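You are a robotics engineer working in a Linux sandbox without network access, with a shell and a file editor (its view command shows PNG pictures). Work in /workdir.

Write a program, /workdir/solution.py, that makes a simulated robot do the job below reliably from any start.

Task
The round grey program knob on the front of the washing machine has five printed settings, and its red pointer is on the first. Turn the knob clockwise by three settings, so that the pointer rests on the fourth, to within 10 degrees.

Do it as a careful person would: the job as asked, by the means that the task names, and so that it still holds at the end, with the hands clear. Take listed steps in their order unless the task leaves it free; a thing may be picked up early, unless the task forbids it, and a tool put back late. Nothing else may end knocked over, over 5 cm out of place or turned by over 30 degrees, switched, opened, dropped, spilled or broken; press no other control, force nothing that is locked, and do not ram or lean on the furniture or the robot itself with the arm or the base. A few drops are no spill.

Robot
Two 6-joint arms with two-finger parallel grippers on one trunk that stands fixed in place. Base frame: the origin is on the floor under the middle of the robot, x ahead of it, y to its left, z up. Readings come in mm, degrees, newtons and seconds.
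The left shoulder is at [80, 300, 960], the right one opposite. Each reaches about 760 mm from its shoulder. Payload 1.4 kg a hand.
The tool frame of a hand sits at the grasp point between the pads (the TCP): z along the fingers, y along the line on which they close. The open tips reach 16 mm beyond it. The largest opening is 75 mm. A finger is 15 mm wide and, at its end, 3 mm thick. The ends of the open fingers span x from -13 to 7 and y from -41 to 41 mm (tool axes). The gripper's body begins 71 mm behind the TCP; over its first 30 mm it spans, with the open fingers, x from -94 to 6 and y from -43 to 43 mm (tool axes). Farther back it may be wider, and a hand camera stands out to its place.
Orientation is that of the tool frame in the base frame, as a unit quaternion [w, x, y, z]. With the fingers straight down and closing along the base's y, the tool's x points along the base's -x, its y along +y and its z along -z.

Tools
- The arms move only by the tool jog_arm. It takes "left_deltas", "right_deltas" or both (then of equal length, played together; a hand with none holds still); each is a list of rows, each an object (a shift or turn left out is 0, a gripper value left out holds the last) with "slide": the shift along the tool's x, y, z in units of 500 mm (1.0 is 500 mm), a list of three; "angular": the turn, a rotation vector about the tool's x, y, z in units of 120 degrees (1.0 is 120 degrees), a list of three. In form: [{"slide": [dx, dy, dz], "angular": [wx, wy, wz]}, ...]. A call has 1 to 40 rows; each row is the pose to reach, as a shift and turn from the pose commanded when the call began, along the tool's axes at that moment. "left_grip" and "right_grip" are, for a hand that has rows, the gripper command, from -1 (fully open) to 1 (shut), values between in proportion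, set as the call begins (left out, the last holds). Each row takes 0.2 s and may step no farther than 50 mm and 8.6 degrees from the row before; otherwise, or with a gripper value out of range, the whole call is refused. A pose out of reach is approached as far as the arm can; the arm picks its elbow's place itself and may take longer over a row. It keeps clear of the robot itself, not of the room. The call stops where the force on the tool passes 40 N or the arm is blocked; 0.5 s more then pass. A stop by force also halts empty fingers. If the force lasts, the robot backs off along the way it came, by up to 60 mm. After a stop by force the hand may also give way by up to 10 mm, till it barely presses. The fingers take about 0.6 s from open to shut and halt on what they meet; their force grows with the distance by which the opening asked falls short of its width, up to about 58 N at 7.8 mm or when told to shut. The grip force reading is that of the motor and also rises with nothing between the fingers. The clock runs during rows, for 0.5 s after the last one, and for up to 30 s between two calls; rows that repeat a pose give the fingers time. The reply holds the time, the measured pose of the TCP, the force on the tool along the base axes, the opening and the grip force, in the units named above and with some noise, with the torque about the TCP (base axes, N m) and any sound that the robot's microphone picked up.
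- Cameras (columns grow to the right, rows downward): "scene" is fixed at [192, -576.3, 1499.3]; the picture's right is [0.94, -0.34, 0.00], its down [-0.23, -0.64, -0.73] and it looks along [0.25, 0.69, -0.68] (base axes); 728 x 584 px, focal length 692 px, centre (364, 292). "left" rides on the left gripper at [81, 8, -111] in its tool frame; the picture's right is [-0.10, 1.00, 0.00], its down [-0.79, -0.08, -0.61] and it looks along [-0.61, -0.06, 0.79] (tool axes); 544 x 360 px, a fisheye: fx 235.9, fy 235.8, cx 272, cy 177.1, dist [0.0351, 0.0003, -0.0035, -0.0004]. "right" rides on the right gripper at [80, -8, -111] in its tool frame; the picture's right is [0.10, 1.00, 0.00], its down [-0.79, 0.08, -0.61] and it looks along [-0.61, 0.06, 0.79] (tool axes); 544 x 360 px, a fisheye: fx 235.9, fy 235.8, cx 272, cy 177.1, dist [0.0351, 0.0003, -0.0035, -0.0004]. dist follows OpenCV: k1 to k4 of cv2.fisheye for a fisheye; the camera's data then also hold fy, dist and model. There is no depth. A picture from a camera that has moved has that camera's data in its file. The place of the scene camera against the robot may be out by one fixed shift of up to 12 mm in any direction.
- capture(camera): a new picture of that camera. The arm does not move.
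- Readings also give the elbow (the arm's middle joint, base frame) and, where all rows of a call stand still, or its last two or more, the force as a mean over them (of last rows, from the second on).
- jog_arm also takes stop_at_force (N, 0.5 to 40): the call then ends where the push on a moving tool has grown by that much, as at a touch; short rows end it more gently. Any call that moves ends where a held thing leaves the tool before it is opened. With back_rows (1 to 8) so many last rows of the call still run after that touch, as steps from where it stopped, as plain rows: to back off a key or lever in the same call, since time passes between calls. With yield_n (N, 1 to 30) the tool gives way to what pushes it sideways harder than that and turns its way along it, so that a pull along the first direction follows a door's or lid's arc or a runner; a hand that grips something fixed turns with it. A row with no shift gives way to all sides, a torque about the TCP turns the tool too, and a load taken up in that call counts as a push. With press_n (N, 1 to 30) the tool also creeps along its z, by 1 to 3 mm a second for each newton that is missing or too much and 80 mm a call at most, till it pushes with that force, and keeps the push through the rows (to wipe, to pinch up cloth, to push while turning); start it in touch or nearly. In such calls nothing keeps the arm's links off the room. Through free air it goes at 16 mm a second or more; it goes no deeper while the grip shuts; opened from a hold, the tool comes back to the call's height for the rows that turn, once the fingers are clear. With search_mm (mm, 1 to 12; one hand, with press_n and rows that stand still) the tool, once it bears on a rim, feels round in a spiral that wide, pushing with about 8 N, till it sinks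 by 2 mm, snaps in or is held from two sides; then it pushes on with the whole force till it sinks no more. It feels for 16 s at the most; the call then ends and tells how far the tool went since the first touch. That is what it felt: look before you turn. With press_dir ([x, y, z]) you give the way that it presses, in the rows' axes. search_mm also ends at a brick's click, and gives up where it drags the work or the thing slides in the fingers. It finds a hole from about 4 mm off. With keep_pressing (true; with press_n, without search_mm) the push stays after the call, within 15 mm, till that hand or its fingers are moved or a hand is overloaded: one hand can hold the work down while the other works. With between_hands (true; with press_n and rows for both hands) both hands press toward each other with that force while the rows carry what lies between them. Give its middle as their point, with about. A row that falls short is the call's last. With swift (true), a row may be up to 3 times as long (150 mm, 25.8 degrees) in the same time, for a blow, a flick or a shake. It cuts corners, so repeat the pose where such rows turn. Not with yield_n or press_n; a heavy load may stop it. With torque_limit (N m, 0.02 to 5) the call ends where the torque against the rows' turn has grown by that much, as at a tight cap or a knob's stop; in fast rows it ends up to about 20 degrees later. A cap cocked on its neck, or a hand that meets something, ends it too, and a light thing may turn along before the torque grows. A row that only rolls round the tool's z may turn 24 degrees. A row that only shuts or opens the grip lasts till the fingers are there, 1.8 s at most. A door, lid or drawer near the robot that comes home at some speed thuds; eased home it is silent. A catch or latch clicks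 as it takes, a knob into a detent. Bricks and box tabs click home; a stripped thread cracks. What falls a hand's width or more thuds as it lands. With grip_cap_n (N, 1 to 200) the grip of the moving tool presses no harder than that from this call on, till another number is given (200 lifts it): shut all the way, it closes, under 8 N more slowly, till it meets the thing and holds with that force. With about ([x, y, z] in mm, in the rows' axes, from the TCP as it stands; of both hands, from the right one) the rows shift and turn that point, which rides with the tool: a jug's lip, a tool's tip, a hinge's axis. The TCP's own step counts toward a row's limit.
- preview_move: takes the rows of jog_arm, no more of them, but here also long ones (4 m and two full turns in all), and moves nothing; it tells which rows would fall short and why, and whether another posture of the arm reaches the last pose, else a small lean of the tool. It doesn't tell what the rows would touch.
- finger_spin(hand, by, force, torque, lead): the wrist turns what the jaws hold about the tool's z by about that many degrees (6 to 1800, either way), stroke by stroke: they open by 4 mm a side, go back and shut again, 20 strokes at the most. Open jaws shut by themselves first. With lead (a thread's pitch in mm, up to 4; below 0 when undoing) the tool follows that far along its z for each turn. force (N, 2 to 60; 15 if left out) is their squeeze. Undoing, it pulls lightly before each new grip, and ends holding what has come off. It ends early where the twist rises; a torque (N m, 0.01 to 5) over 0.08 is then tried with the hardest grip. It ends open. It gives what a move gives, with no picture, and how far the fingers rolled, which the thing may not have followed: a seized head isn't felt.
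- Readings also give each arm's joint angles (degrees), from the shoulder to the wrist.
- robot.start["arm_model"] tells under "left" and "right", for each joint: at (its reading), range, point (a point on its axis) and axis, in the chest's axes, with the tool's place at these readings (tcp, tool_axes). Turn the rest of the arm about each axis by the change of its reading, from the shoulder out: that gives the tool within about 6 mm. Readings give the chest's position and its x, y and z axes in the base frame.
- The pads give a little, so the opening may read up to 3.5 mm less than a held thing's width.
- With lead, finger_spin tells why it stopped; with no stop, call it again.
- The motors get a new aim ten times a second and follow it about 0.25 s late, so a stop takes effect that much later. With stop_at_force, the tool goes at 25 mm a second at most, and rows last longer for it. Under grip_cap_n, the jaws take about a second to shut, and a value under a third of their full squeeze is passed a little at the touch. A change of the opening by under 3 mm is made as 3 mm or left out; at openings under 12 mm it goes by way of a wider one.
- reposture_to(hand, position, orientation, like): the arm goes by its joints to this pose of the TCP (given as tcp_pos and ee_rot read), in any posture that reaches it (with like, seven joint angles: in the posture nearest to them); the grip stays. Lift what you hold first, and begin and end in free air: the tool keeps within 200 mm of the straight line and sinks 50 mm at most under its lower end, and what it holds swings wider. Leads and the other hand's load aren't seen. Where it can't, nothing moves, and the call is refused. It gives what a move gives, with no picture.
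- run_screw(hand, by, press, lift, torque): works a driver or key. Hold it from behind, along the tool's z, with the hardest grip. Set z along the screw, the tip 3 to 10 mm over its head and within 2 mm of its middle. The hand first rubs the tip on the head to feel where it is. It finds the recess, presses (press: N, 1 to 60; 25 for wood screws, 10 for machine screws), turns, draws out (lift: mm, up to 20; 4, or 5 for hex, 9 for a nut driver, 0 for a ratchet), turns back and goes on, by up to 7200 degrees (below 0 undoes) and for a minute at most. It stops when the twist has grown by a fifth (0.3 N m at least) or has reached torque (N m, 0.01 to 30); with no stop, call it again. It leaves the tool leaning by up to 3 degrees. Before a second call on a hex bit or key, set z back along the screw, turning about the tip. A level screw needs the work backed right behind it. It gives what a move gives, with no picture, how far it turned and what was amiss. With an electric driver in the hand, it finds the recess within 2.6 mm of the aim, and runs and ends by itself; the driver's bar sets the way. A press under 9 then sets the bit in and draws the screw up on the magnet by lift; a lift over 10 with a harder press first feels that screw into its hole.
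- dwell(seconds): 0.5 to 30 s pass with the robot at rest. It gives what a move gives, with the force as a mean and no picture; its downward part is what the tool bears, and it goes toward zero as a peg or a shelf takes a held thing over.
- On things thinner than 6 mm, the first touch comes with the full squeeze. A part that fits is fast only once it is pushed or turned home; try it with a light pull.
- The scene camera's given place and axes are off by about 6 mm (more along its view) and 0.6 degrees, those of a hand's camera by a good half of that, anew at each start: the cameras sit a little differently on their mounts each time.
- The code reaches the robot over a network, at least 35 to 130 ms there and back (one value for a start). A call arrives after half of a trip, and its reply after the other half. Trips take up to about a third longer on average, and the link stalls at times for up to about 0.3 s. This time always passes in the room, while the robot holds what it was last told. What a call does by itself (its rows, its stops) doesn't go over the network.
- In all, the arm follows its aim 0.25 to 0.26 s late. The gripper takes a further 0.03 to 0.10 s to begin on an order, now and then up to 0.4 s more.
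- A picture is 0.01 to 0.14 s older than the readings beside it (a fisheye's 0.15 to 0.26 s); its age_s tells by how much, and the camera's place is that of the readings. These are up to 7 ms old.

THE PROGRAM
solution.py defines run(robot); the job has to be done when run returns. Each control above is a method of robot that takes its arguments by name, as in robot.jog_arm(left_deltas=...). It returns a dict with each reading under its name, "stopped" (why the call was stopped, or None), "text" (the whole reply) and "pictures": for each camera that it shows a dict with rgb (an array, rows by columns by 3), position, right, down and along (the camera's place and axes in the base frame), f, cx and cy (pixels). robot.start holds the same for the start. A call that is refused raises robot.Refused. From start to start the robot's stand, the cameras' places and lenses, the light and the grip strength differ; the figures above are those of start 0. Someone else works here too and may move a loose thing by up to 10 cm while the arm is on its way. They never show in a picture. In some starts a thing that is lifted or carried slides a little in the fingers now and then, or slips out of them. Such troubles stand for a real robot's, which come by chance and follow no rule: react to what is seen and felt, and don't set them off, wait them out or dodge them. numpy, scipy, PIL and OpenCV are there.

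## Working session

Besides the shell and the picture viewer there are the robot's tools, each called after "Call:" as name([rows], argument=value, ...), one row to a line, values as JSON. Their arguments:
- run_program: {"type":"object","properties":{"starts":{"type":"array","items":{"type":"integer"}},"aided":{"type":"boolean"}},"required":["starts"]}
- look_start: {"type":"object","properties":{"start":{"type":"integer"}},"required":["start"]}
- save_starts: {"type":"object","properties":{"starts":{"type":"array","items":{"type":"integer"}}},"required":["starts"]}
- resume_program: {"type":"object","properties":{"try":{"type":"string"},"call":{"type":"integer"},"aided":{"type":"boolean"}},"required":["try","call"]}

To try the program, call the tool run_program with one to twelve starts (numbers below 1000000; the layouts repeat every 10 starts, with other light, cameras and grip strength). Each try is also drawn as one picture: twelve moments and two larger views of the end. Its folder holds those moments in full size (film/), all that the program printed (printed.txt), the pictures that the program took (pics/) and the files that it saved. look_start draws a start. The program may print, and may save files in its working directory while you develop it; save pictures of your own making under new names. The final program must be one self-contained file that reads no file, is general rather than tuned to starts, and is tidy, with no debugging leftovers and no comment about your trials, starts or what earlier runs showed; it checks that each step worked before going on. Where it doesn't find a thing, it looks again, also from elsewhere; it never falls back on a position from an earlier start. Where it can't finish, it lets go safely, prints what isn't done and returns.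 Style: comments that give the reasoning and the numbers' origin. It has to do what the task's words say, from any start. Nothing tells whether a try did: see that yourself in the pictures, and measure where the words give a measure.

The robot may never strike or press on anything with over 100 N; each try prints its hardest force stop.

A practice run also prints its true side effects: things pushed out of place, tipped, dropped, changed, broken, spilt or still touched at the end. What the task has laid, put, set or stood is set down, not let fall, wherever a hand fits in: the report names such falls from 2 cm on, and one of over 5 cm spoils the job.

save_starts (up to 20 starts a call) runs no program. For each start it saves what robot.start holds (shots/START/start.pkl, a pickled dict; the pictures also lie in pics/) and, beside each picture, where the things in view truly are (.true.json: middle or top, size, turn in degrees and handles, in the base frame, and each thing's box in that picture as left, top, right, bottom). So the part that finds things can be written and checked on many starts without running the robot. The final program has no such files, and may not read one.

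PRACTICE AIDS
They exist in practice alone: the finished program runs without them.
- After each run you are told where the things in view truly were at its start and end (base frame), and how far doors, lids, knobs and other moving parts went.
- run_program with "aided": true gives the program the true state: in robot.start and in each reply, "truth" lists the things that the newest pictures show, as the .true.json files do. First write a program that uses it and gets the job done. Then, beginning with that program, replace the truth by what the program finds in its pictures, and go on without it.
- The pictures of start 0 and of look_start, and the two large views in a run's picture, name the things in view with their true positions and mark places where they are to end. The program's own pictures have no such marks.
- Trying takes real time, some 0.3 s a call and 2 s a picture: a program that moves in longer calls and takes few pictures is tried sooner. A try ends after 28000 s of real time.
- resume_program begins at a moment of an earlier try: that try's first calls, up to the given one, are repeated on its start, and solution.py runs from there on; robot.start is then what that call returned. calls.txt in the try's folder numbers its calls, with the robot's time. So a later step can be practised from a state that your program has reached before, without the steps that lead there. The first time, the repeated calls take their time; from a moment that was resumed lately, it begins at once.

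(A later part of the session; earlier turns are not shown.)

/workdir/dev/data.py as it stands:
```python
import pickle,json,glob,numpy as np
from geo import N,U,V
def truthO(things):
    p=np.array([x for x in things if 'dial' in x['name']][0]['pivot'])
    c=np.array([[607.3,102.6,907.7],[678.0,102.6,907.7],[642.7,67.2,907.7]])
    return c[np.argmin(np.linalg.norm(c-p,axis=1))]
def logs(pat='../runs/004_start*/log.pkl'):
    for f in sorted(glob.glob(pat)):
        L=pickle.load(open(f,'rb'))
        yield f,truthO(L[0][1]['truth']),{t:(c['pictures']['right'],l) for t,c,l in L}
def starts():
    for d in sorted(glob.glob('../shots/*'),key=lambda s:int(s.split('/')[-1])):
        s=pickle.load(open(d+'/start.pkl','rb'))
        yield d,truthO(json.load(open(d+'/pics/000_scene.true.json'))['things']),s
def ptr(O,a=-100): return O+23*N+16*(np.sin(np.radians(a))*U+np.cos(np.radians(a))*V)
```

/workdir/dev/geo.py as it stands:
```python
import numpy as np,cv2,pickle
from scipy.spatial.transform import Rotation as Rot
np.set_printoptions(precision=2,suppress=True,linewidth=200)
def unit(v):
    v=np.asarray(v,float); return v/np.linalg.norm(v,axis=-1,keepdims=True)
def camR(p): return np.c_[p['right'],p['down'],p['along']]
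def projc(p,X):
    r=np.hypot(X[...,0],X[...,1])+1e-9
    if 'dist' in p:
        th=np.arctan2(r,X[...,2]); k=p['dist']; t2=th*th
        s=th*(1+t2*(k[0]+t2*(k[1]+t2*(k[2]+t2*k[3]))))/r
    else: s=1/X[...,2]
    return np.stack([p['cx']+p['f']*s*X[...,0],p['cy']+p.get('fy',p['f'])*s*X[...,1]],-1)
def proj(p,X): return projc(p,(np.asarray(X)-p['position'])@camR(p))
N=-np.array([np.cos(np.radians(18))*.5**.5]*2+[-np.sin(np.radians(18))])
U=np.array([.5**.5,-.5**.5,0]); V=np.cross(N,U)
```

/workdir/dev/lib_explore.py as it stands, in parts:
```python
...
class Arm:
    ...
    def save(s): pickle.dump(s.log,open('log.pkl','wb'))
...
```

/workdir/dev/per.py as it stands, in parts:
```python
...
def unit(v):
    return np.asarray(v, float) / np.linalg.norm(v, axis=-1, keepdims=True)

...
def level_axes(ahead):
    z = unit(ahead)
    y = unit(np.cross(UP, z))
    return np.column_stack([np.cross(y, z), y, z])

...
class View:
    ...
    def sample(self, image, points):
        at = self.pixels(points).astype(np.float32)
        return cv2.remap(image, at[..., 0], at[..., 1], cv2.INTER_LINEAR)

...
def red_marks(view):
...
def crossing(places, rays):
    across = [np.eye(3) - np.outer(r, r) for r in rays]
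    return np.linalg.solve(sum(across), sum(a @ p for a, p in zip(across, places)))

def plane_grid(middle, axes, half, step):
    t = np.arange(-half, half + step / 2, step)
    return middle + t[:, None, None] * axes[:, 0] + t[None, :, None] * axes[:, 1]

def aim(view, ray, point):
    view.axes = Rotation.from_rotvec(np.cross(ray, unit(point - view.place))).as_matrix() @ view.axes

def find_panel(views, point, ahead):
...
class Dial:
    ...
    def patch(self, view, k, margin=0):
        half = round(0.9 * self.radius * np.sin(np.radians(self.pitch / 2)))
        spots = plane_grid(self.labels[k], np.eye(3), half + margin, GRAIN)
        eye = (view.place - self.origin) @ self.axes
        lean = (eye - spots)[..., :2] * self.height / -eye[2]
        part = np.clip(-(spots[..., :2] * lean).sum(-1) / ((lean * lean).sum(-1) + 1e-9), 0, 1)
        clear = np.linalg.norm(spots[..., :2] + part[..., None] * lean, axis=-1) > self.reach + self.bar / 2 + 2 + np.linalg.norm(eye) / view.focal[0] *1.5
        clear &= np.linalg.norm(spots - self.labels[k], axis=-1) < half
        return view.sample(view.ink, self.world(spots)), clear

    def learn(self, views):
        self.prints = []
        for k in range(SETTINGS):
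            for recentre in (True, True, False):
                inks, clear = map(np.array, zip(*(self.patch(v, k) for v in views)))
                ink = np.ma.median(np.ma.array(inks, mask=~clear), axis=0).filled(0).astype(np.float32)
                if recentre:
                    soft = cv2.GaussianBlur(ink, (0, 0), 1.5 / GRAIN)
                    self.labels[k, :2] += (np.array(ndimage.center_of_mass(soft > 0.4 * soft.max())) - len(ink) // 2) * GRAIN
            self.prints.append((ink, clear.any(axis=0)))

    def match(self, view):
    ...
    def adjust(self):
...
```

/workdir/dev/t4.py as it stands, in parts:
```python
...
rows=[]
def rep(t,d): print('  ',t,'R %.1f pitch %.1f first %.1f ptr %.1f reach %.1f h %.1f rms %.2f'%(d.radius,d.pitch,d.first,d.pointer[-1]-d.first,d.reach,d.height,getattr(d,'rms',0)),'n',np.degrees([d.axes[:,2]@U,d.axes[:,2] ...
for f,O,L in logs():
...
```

View /workdir/dev/b.png

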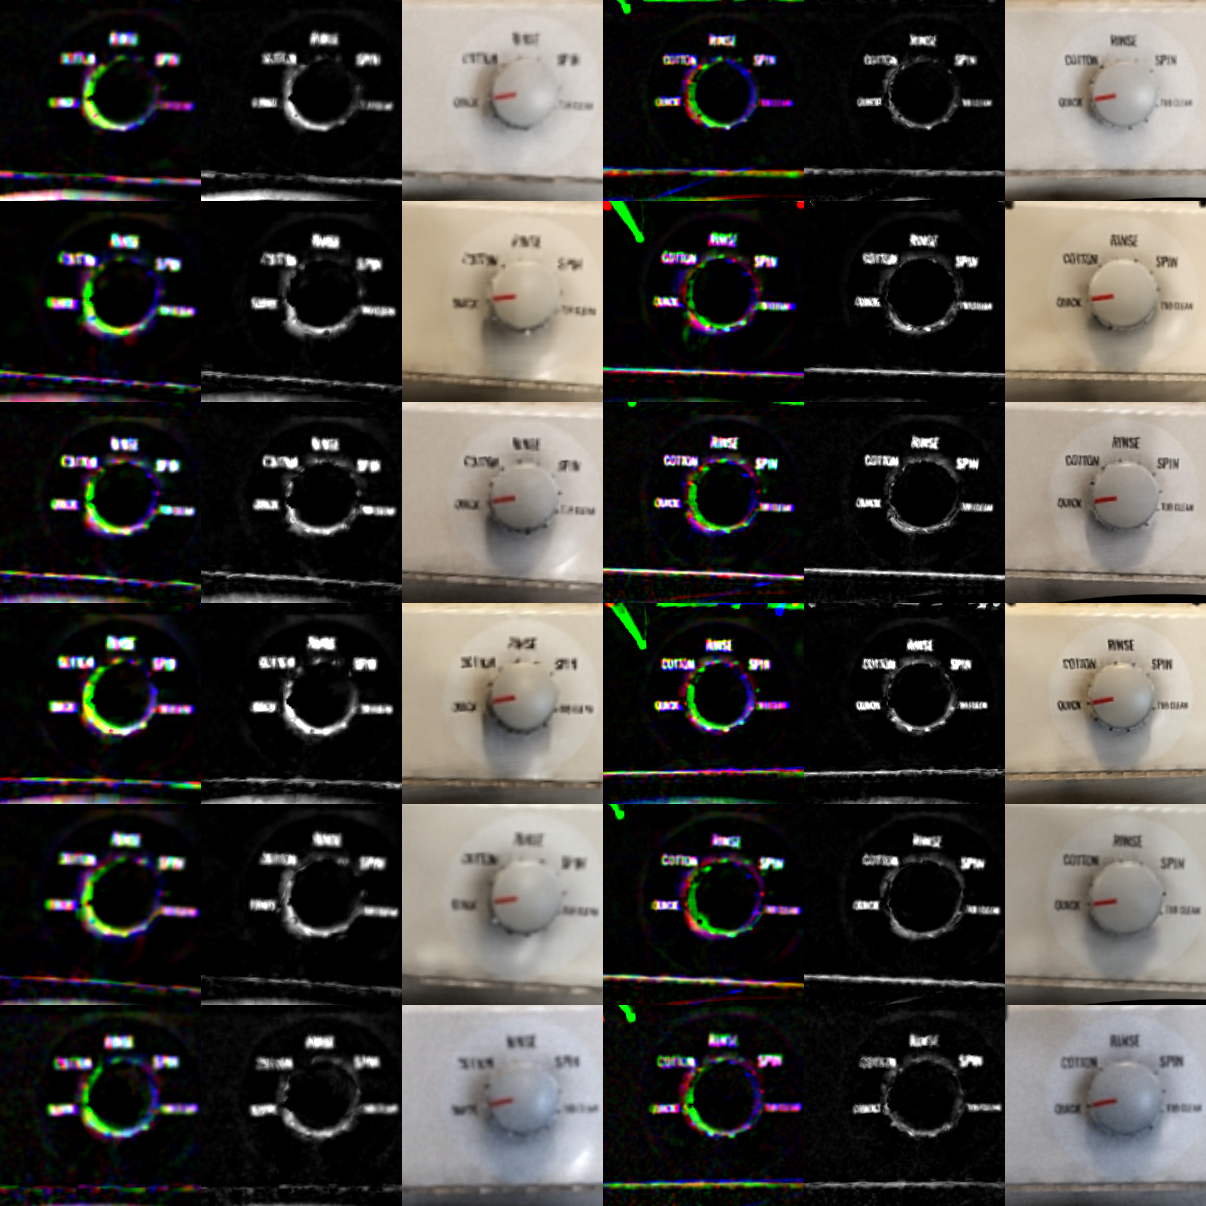

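```bash
cd /workdir/dev; python3 - <<'EOF'
s=open('per.py').read()
s=s.replace('''        half = round(0.9 * self.radius * np.sin(np.radians(self.pitch / 2)))
''','''        half = self.half
''')
s=s.replace('''        self.prints = []
''','''        self.half = round(0.9 * self.radius * np.sin(np.radians(self.pitch / 2)))
        self.prints = []
''')
open('per.py','w').write(s)
EOF
python3 t4.py | grep -v rough; python3 -c "
from PIL import Image
i=Image.open('b.png');i.resize((i.width*2//3,i.height*2//3)).save('b.png')"
```

```text
../runs/004_start1/log.pkl 0.81 0.206
   far R 40.6 pitch 48.7 first 80.4 ptr -3.0 reach 13.4 h 18.2 rms 0.15 n [ 3.3 -5.6] o [ 10.9 -11.4  -6.6] bias [ 0.5 -2.1 -1.6] [5, 5, 5]
   near R 39.3 pitch 49.1 first 82.4 ptr -1.9 reach 13.0 h 19.6 rms 0.12 n [ 1.  -3.1] o [-1.4 -5.9 -5. ] bias [ 0.4 -1.3  0.6] [5, 5, 5, 5, 5, 5]
   pre R 39.8 pitch 49.4 first 81.6 ptr -1.4 reach 13.2 h 21.4 rms 0.12 n [ 0.8 -1.4] o [ 3.4 -0.2 -2.6] bias [-0.2 -1.   0.5] [5, 5, 5, 5, 5, 5, 5, 4, 5]
   t 2.8 own [-1.9 -4.  -4.  -1.2 -2.  -1.8]
   rot [0.4 0.5 0.5] pos [0.9 0.9 1.2]
../runs/004_start2/log.pkl 0.80 0.250
   far R 40.7 pitch 49.0 first 82.2 ptr -1.6 reach 14.0 h 20.7 rms 0.14 n [2.  3.4] o [10.8  9.5 40.4] bias [-2.4 -0.2 -2.8] [5, 5, 5]
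   near R 40.1 pitch 49.3 first 80.8 ptr -1.1 reach 13.3 h 20.7 rms 0.09 n [0.6 0.6] o [-2.8 12.2 18.1] bias [ 0.9  1.8 -2.7] [5, 5, 5, 5, 5, 5]
   pre R 39.5 pitch 49.6 first 81.0 ptr -0.6 reach 13.1 h 21.2 rms 0.11 n [0.3 0.4] o [-7.2  8.9 12.7] bias [ 2.1  1.7 -1.9] [5, 5, 5, 5, 5, 5, 5, 5, 5]
   t 3.0 own [-0.6 -2.6 -1.7 -2.4 -0.2  0.2]
   rot [0.4 0.4 0.8] pos [1.  1.2 1.6]
../runs/004_start3/log.pkl 0.83 0.247
   far R 39.3 pitch 49.2 first 82.2 ptr -2.9 reach 13.7 h 20.1 rms 0.12 n [-1.1 -2.8] o [-3.8 -6.1  1.5] bias [-0.6 -0.3 -1.4] [5, 5, 5]
   near R 39.7 pitch 49.4 first 81.4 ptr -1.4 reach 13.3 h 20.8 rms 0.08 n [ 0.3 -1.1] o [ 3.  -4.7  0.8] bias [-0.3 -0.7 -1.6] [5, 5, 5, 5, 5, 5]
   pre R 39.8 pitch 49.6 first 80.7 ptr -1.1 reach 13.4 h 21.5 rms 0.08 n [ 0.  -0.8] o [ 3.3 -3.  -0.4] bias [-0.1 -0.3 -1.8] [5, 5, 5, 5, 5, 5, 5, 4, 5]
   t 3.0 own [ 0.5  0.2  1.4 -1.5 -0.2 -1.3]
   rot [0.4 0.4 0.2] pos [0.5 1.  0.5]
../runs/004_start4/log.pkl 0.80 0.276
   far R 40.2 pitch 49.3 first 80.7 ptr -3.0 reach 12.7 h 20.3 rms 0.08 n [2.5 1.9] o [14.5  4.3 34.1] bias [-1.4 -1.5 -1.8] [5, 5, 5]
   near R 39.6 pitch 49.3 first 80.5 ptr -1.4 reach 13.0 h 21.0 rms 0.08 n [0.3 1.2] o [ 3.5 10.3 17.4] bias [ 1.   0.5 -1.3] [5, 5, 5, 5, 5, 5]
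   pre R 39.2 pitch 49.7 first 79.7 ptr -0.8 reach 12.9 h 21.5 rms 0.10 n [0.5 1. ] o [ 2.2  6.1 11.7] bias [ 2.3  0.4 -1.5] [5, 5, 5, 5, 5, 5, 5, 5, 5]
   t 3.2 own [-0.  -1.6 -0.2 -0.7  0.3  0.1]
   rot [0.2 0.5 0.6] pos [0.7 2.4 0.6]
../runs/004_start5/log.pkl 0.83 0.231
   far R 41.2 pitch 49.2 first 81.5 ptr -2.4 reach 13.1 h 22.2 rms 0.07 n [ 2.5 -1.7] o [ 6.4 -6.8 -7.8] bias [ 0.1 -1.9 -1.5] [5, 5, 5]
   near R 40.2 pitch 49.3 first 82.0 ptr -1.8 reach 13.5 h 20.5 rms 0.12 n [ 0.6 -0.7] o [-3.  -9.2  0.5] bias [-0.7 -1.5 -0.9] [5, 5, 5, 5, 5, 5]
   pre R 40.4 pitch 49.7 first 81.7 ptr -1.0 reach 13.8 h 21.6 rms 0.16 n [-0.3 -0.3] o [-2.3 -6.3 -3.3] bias [-0.1 -1.1 -0.6] [5, 5, 5, 5, 5, 5, 5, 5, 5]
   t 3.1 own [-2.5 -2.3 -2.3 -1.6 -0.8 -1.8]
   rot [0.4 0.3 0.1] pos [1.4 1.4 1.2]
../runs/004_start6/log.pkl 0.80 0.216
   far R 43.1 pitch 49.1 first 79.3 ptr -3.1 reach 14.9 h 21.8 rms 0.10 n [1.4 1.6] o [23.7 13.6 25.3] bias [-1.9 -0.2 -2. ] [5, 5, 5]
   near R 39.3 pitch 49.8 first 79.7 ptr -0.5 reach 15.4 h 19.7 rms 0.17 n [-2.5  0.2] o [-7.3  5.9  8.4] bias [0.8 2.1 0.8] [5, 5, 5, 5, 5, 5]
   pre R 39.0 pitch 50.1 first 79.4 ptr 0.1 reach 14.9 h 21.1 rms 0.18 n [-1.   1.1] o [-6.2  3.4  8. ] bias [1.2 1.4 1.2] [5, 5, 5, 5, 5, 5, 5, 4, 5]
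   t 2.9 own [-1.5 -2.5 -2.5 -1.2 -0.8 -0.9]
   rot [0.5 0.2 0.5] pos [2.4 1.5 1.1]
```

View /workdir/dev/b.png

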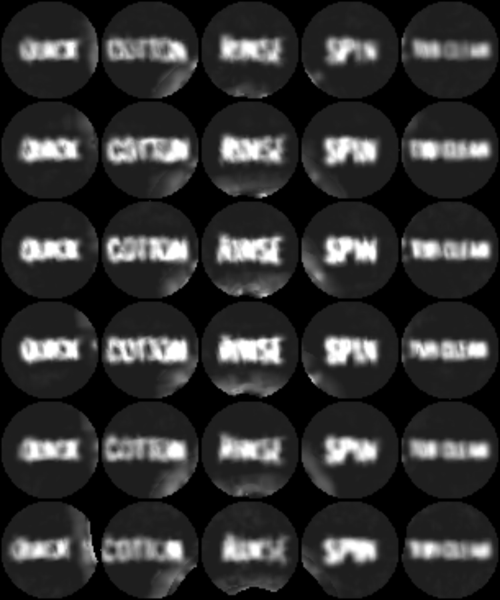

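Call:
save_starts(starts=[20,21,22,23,24,25,26,27,28,29,30,31,32,33,34,35,36,37,38,39])

```text
shots/20: start.pkl, pics/000_scene.true.json, pics/000_right.true.json, pics/000_left.true.json
shots/21: start.pkl, pics/000_scene.true.json, pics/000_right.true.json, pics/000_left.true.json
shots/22: start.pkl, pics/000_scene.true.json, pics/000_right.true.json, pics/000_left.true.json
shots/23: start.pkl, pics/000_scene.true.json, pics/000_right.true.json, pics/000_left.true.json
shots/24: start.pkl, pics/000_scene.true.json, pics/000_right.true.json, pics/000_left.true.json
shots/25: start.pkl, pics/000_scene.true.json, pics/000_right.true.json, pics/000_left.true.json
shots/26: start.pkl, pics/000_scene.true.json, pics/000_right.true.json, pics/000_left.true.json
shots/27: start.pkl, pics/000_scene.true.json, pics/000_right.true.json, pics/000_left.true.json
shots/28: start.pkl, pics/000_scene.true.json, pics/000_right.true.json, pics/000_left.true.json
shots/29: start.pkl, pics/000_scene.true.json, pics/000_right.true.json, pics/000_left.true.json
shots/30: start.pkl, pics/000_scene.true.json, pics/000_right.true.json, pics/000_left.true.json
shots/31: start.pkl, pics/000_scene.true.json, pics/000_right.true.json, pics/000_left.true.json
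shots/32: start.pkl, pics/000_scene.true.json, pics/000_right.true.json, pics/000_left.true.json
shots/33: start.pkl, pics/000_scene.true.json, pics/000_right.true.json, pics/000_left.true.json
shots/34: start.pkl, pics/000_scene.true.json, pics/000_right.true.json, pics/000_left.true.json
shots/35: start.pkl, pics/000_scene.true.json, pics/000_right.true.json, pics/000_left.true.json
shots/36: start.pkl, pics/000_scene.true.json, pics/000_right.true.json, pics/000_left.true.json
shots/37: start.pkl, pics/000_scene.true.json, pics/000_right.true.json, pics/000_left.true.json
shots/38: start.pkl, pics/000_scene.true.json, pics/000_right.true.json, pics/000_left.true.json
shots/39: start.pkl, pics/000_scene.true.json, pics/000_right.true.json, pics/000_left.true.json
```

```bash
cd /workdir/dev; cat > t5.py <<'EOF'
from per import *
from data import *
from PIL import Image
np.set_printoptions(precision=1,suppress=True,linewidth=200)
def pose(l):
    w,x,y,z=l['right_ee_rot'];return np.array(l['right_tcp_pos']),Rotation.from_quat([x,y,z,w]).as_matrix()
crops=[]
def tips(views,l,show):
    v=views[0]; p,R=pose(l)
    bright=np.max([x.grey/np.percentile(x.grey,90) for x in views],axis=0).astype(np.float32)
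    out=[];cs=[]
    for s in (-1,1):
        tip=np.array([3,39*s,16.])
        g=plane_grid(tip,np.eye(3),16,.2)
        im=v.sample(bright,p+g@R.T)
        lo,hi=np.percentile(im,[3,70])
        lab,_=ndimage.label(im<(lo+hi)/2)
        k=np.bincount(lab[0][lab[0]>0]).argmax()
        pts=g[lab==k]; e=pts[pts[:,0]>pts[:,0].max()-1].mean(0)
        out.append(e)
        c=np.clip(np.dstack([im]*3)*220,0,255).astype(np.uint8); ij=((e-g[0,0])/.2).astype(int); cv2.drawMarker(c,(ij[1],ij[0]),(255,0,0),markerSize=8); cs.append(c)
    if show: crops.append(np.hstack(cs))
    return np.r_[out[0][:2],out[1][:2]]
A=[]
for d,O,s in starts():
    A.append(tips([View(s['pictures']['right'])],s,d[-2:] in('/0','/1','/2','/3','/4','/5')))
A=np.array(A); print(np.round(A,1).tolist()); print(np.median(A,0),A.mean(0),A.std(0))
for f,O,L in logs():
    print(tips([View(L[t][0]) for t in ('a0_0','a12_0','a-12_0','b0_0','b18_0','b-18_0')],L['a0_0'][1],True),tips([View(L[t][0]) for t in ('p0',)],L['p0'][1],False))
Image.fromarray(np.vstack([np.hstack(crops[i:i+3]) for i in range(0,12,3)])).save('b.png')
EOF
python3 t5.py
```

```text
[[18.0, -31.3, 9.5, 55.0], [9.2, -28.3, 5.6, 43.1], [7.2, -41.6, 12.2, 54.7], [3.6, -41.5, 3.2, 40.4], [3.7, -38.1, 4.0, 36.0], [14.8, -32.8, 12.3, 54.8], [10.8, -34.1, 13.8, 54.9], [12.0, -30.4, 3.6, 43.0], [5.8, -36.1, 13.8, 54.8], [7.6, -42.5, 3.8, 37.3], [18.5, -31.5, 12.8, 54.9], [8.4, -29.2, 2.8, 40.2], [10.4, -38.7, 12.8, 54.7], [18.5, -30.1, 6.6, 40.7], [1.8, -44.1, 2.2, 36.5], [14.6, -33.2, 15.7, 54.7], [10.0, -34.2, 10.4, 54.9], [11.6, -31.3, 5.8, 54.9], [5.6, -36.2, 13.7, 54.7], [8.6, -42.6, 4.4, 39.8], [17.8, -31.8, 11.0, 54.9], [10.0, -30.1, 5.9, 39.9], [6.7, -41.2, 13.9, 54.7], [5.8, -40.6, 6.2, 36.5], [9.8, -35.8, 10.3, 40.3], [14.3, -33.2, 13.6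, 54.7], [13.0, -33.0, 15.0, 54.9], [0.9, -43.6, 4.0, 54.9], [5.0, -37.3, 16.7, 54.8], [6.2, -43.5, 1.6, 37.9], [18.5, -31.0, 6.0, 45.0], [9.6, -29.7, 7.4, 42.9], [6.2, -41.8, 10.7, 54.6], [4.3, -41.8, 5.0, 38.6], [4.6, -40.8, 4.2, 42.0], [14.6, -32.9, 13.1, 54.8], [10.4, -33.4, 11.4, 54.9], [12.2, -30.0, 4.2, 41.1], [6.4, -35.8, 14.5, 54.8], [18.5, -29.8, 5.4, 40.0]]
[  9.7 -34.2   8.4  54.6] [  9.9 -35.6   8.7  47.8] [4.9 4.9 4.5 7.5]
[  5.  -35.2   5.2  42.8] [  4.7 -35.2   5.   42.6]
[  2.4 -37.5   2.4  39.5] [  2.4 -37.5   2.6  39.3]
[  3.  -39.    2.8  39.8] [  2.9 -39.2   3.   39.6]
[  4.3 -37.8   4.6  35.5] [  4.1 -38.4   4.4  35.4]
[  6.2 -38.1   7.3  45.9] [  5.6 -39.3   7.   45. ]
[  6.8 -43.5   7.   38.6] [  6.6 -43.5   6.8  38.8]
```

View /workdir/dev/b.png

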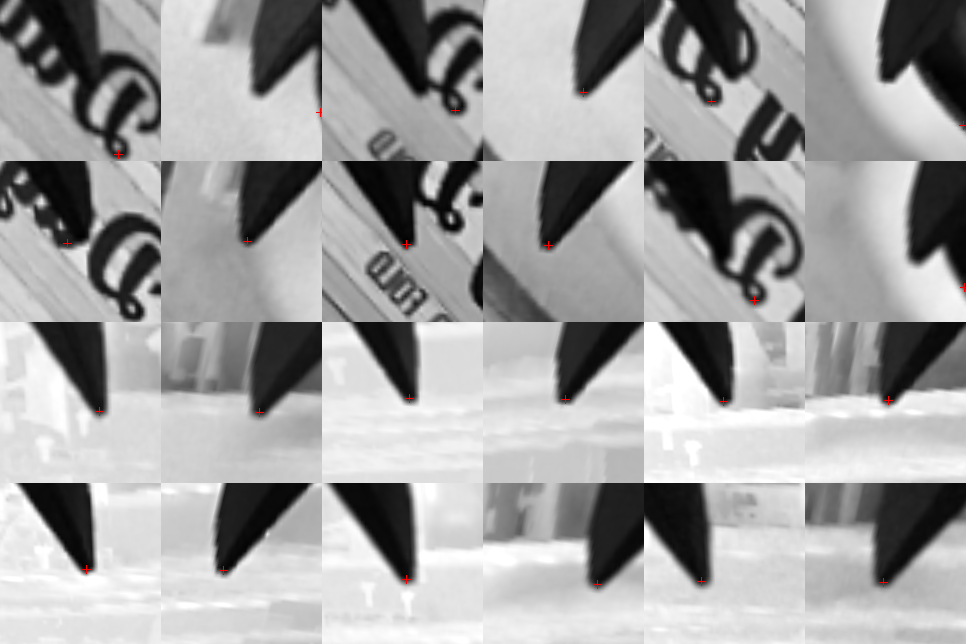

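```bash
cd /workdir/dev; cat > t6.py <<'EOF'
from per import *
from data import *
import itertools,copy
np.set_printoptions(precision=1,suppress=True,linewidth=200)
def rep(t,d): print('  ',t,'R %.1f pitch %.1f first %.1f ptr %.1f reach %.1f h %.1f rms %.2f'%(d.radius,d.pitch,d.first,d.pointer[-1]-d.first,d.reach,d.height,getattr(d,'rms',0)),'n',np.degrees([d.axes[:,2]@U,d.axes[:,2]@V]),'o',d.origin-O,[len(getattr(v,'labels',[])) for v in d.views])
for f,O,L in logs():
  for tags in (('s0','s1'),('a0_0','a12_0')):
    vs=[View(L[t][0]) for t in tags]
    ms=[red_marks(v) for v in vs]
    for m in itertools.product(*ms):
        P=crossing([v.place for v in vs],[k['ray'] for k in m])
        miss=max(np.degrees(np.arccos(k['ray']@unit(P-v.place))) for k,v in zip(m,vs))
        if miss>2: continue
        true=m[0]['ray']@unit(ptr(O)-vs[0].place)>.99
        if true and tags[0]!='s0': continue
        w=[copy.copy(v) for v in vs]
        d=Dial(w,m); print(f[8:18],true,P,'miss %.1f len %.1f agree %.2f score %.3f'%(miss,d.bar,d.agreement,d.score))
        if true:
            for i in range(2):
                d.learn(w); [d.match(v) for v in d.views]; d.adjust()
            rep('s',d)
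EOF
python3 t6.py
```

```text
004_start1 True [653.  100.4 898.1] miss 0.0 len 13.3 agree 0.93 score 0.195
   s R 37.2 pitch 49.5 first 79.7 ptr -2.9 reach 12.5 h 17.7 rms 0.08 n [ 4.4 -2.8] o [-14.7 -23.8 -12.4] [5, 5]
004_start1 False [ 722.1   94.7 1034.9] miss 1.8 len 10.5 agree 0.44 score 0.073
004_start2 True [664.8 104.  937.3] miss 0.1 len 15.0 agree 0.93 score 0.229
   s R 42.6 pitch 49.0 first 83.8 ptr -2.0 reach 13.7 h 23.7 rms 0.06 n [2.2 0.7] o [35.8 22.1 26.8] [5, 5]
004_start2 False [ 811.   681.9 1212.1] miss 0.6 len 64.5 agree 0.88 score 0.033
004_start3 True [569.1  90.7 911.6] miss 0.4 len 12.9 agree 0.94 score 0.237
   s R 39.3 pitch 49.1 first 82.8 ptr -2.2 reach 14.9 h 17.8 rms 0.04 n [-3.4 -5. ] o [-10.8  -6.2  -6.1] [5, 5]
004_start4 True [689.5 137.3 936.8] miss 0.2 len 21.5 agree 0.89 score 0.039
scipy/ndimage/_measurements.py:1550: RuntimeWarning: invalid value encountered in scalar divide
  results = [sum_labels(input * grids[dir].astype(float), labels, index) / normalizer
Traceback (most recent call last):
  File "/workdir/dev/t6.py", line 20, in <module>
    d.learn(w); [d.match(v) for v in d.views]; d.adjust()
                                               ~~~~~~~~^^
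  File "/workdir/dev/per.py", line 246, in adjust
    fit = optimize.least_squares(misfit, x, loss="soft_l1", f_scale=1.5, max_nfev=40, ftol=1e-4)
ValueError: Initial guess is outside of provided bounds
```

```bash
cd /workdir/dev; cat > t7.py <<'EOF'
from per import *
from data import *
from PIL import Image
np.set_printoptions(precision=1,suppress=True,linewidth=200)
rows=[]
for f,O,L in logs():
    vs=[View(L[t][0]) for t in ('s0','s1')]
    m=[max(red_marks(v),key=lambda k:k['ray']@unit(ptr(O)-v.place)) for v in vs]
    P=crossing([v.place for v in vs],[k['ray'] for k in m])
    for k,v in zip(m,vs): aim(v,k['ray'],P)
    mid,axes,h,sc=find_panel(vs,P,P-vs[0].place)
    print(f[8:18],'h %.1f sc %.2f'%(h,sc),np.degrees([axes[:,2]@U,axes[:,2]@V]))
    g=plane_grid(P,level_axes(P-vs[0].place)*[1,-1,1],70,.7)
    maps=[v.sample(v.ink,g) for v in vs]
    rows.append(np.vstack([np.clip(np.dstack(maps+maps[:1])*600,0,255).astype(np.uint8)]+[v.sample(v.rgb,g).astype(np.uint8) for v in vs]))
Image.fromarray(np.hstack(rows)).save('b.png')
EOF
python3 t7.py
```

```text
004_start1 h 23.0 sc 0.93 [ 0.2 16. ]
004_start2 h 22.6 sc 0.93 [9.3 6. ]
004_start3 h 20.9 sc 0.94 [-2.5 13.2]
004_start4 h 34.3 sc 0.89 [-42.6  16.5]
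004_start5 h 14.9 sc 0.91 [ -5.1 -16.1]
004_start6 h 30.6 sc 0.92 [-35.   29.8]
```

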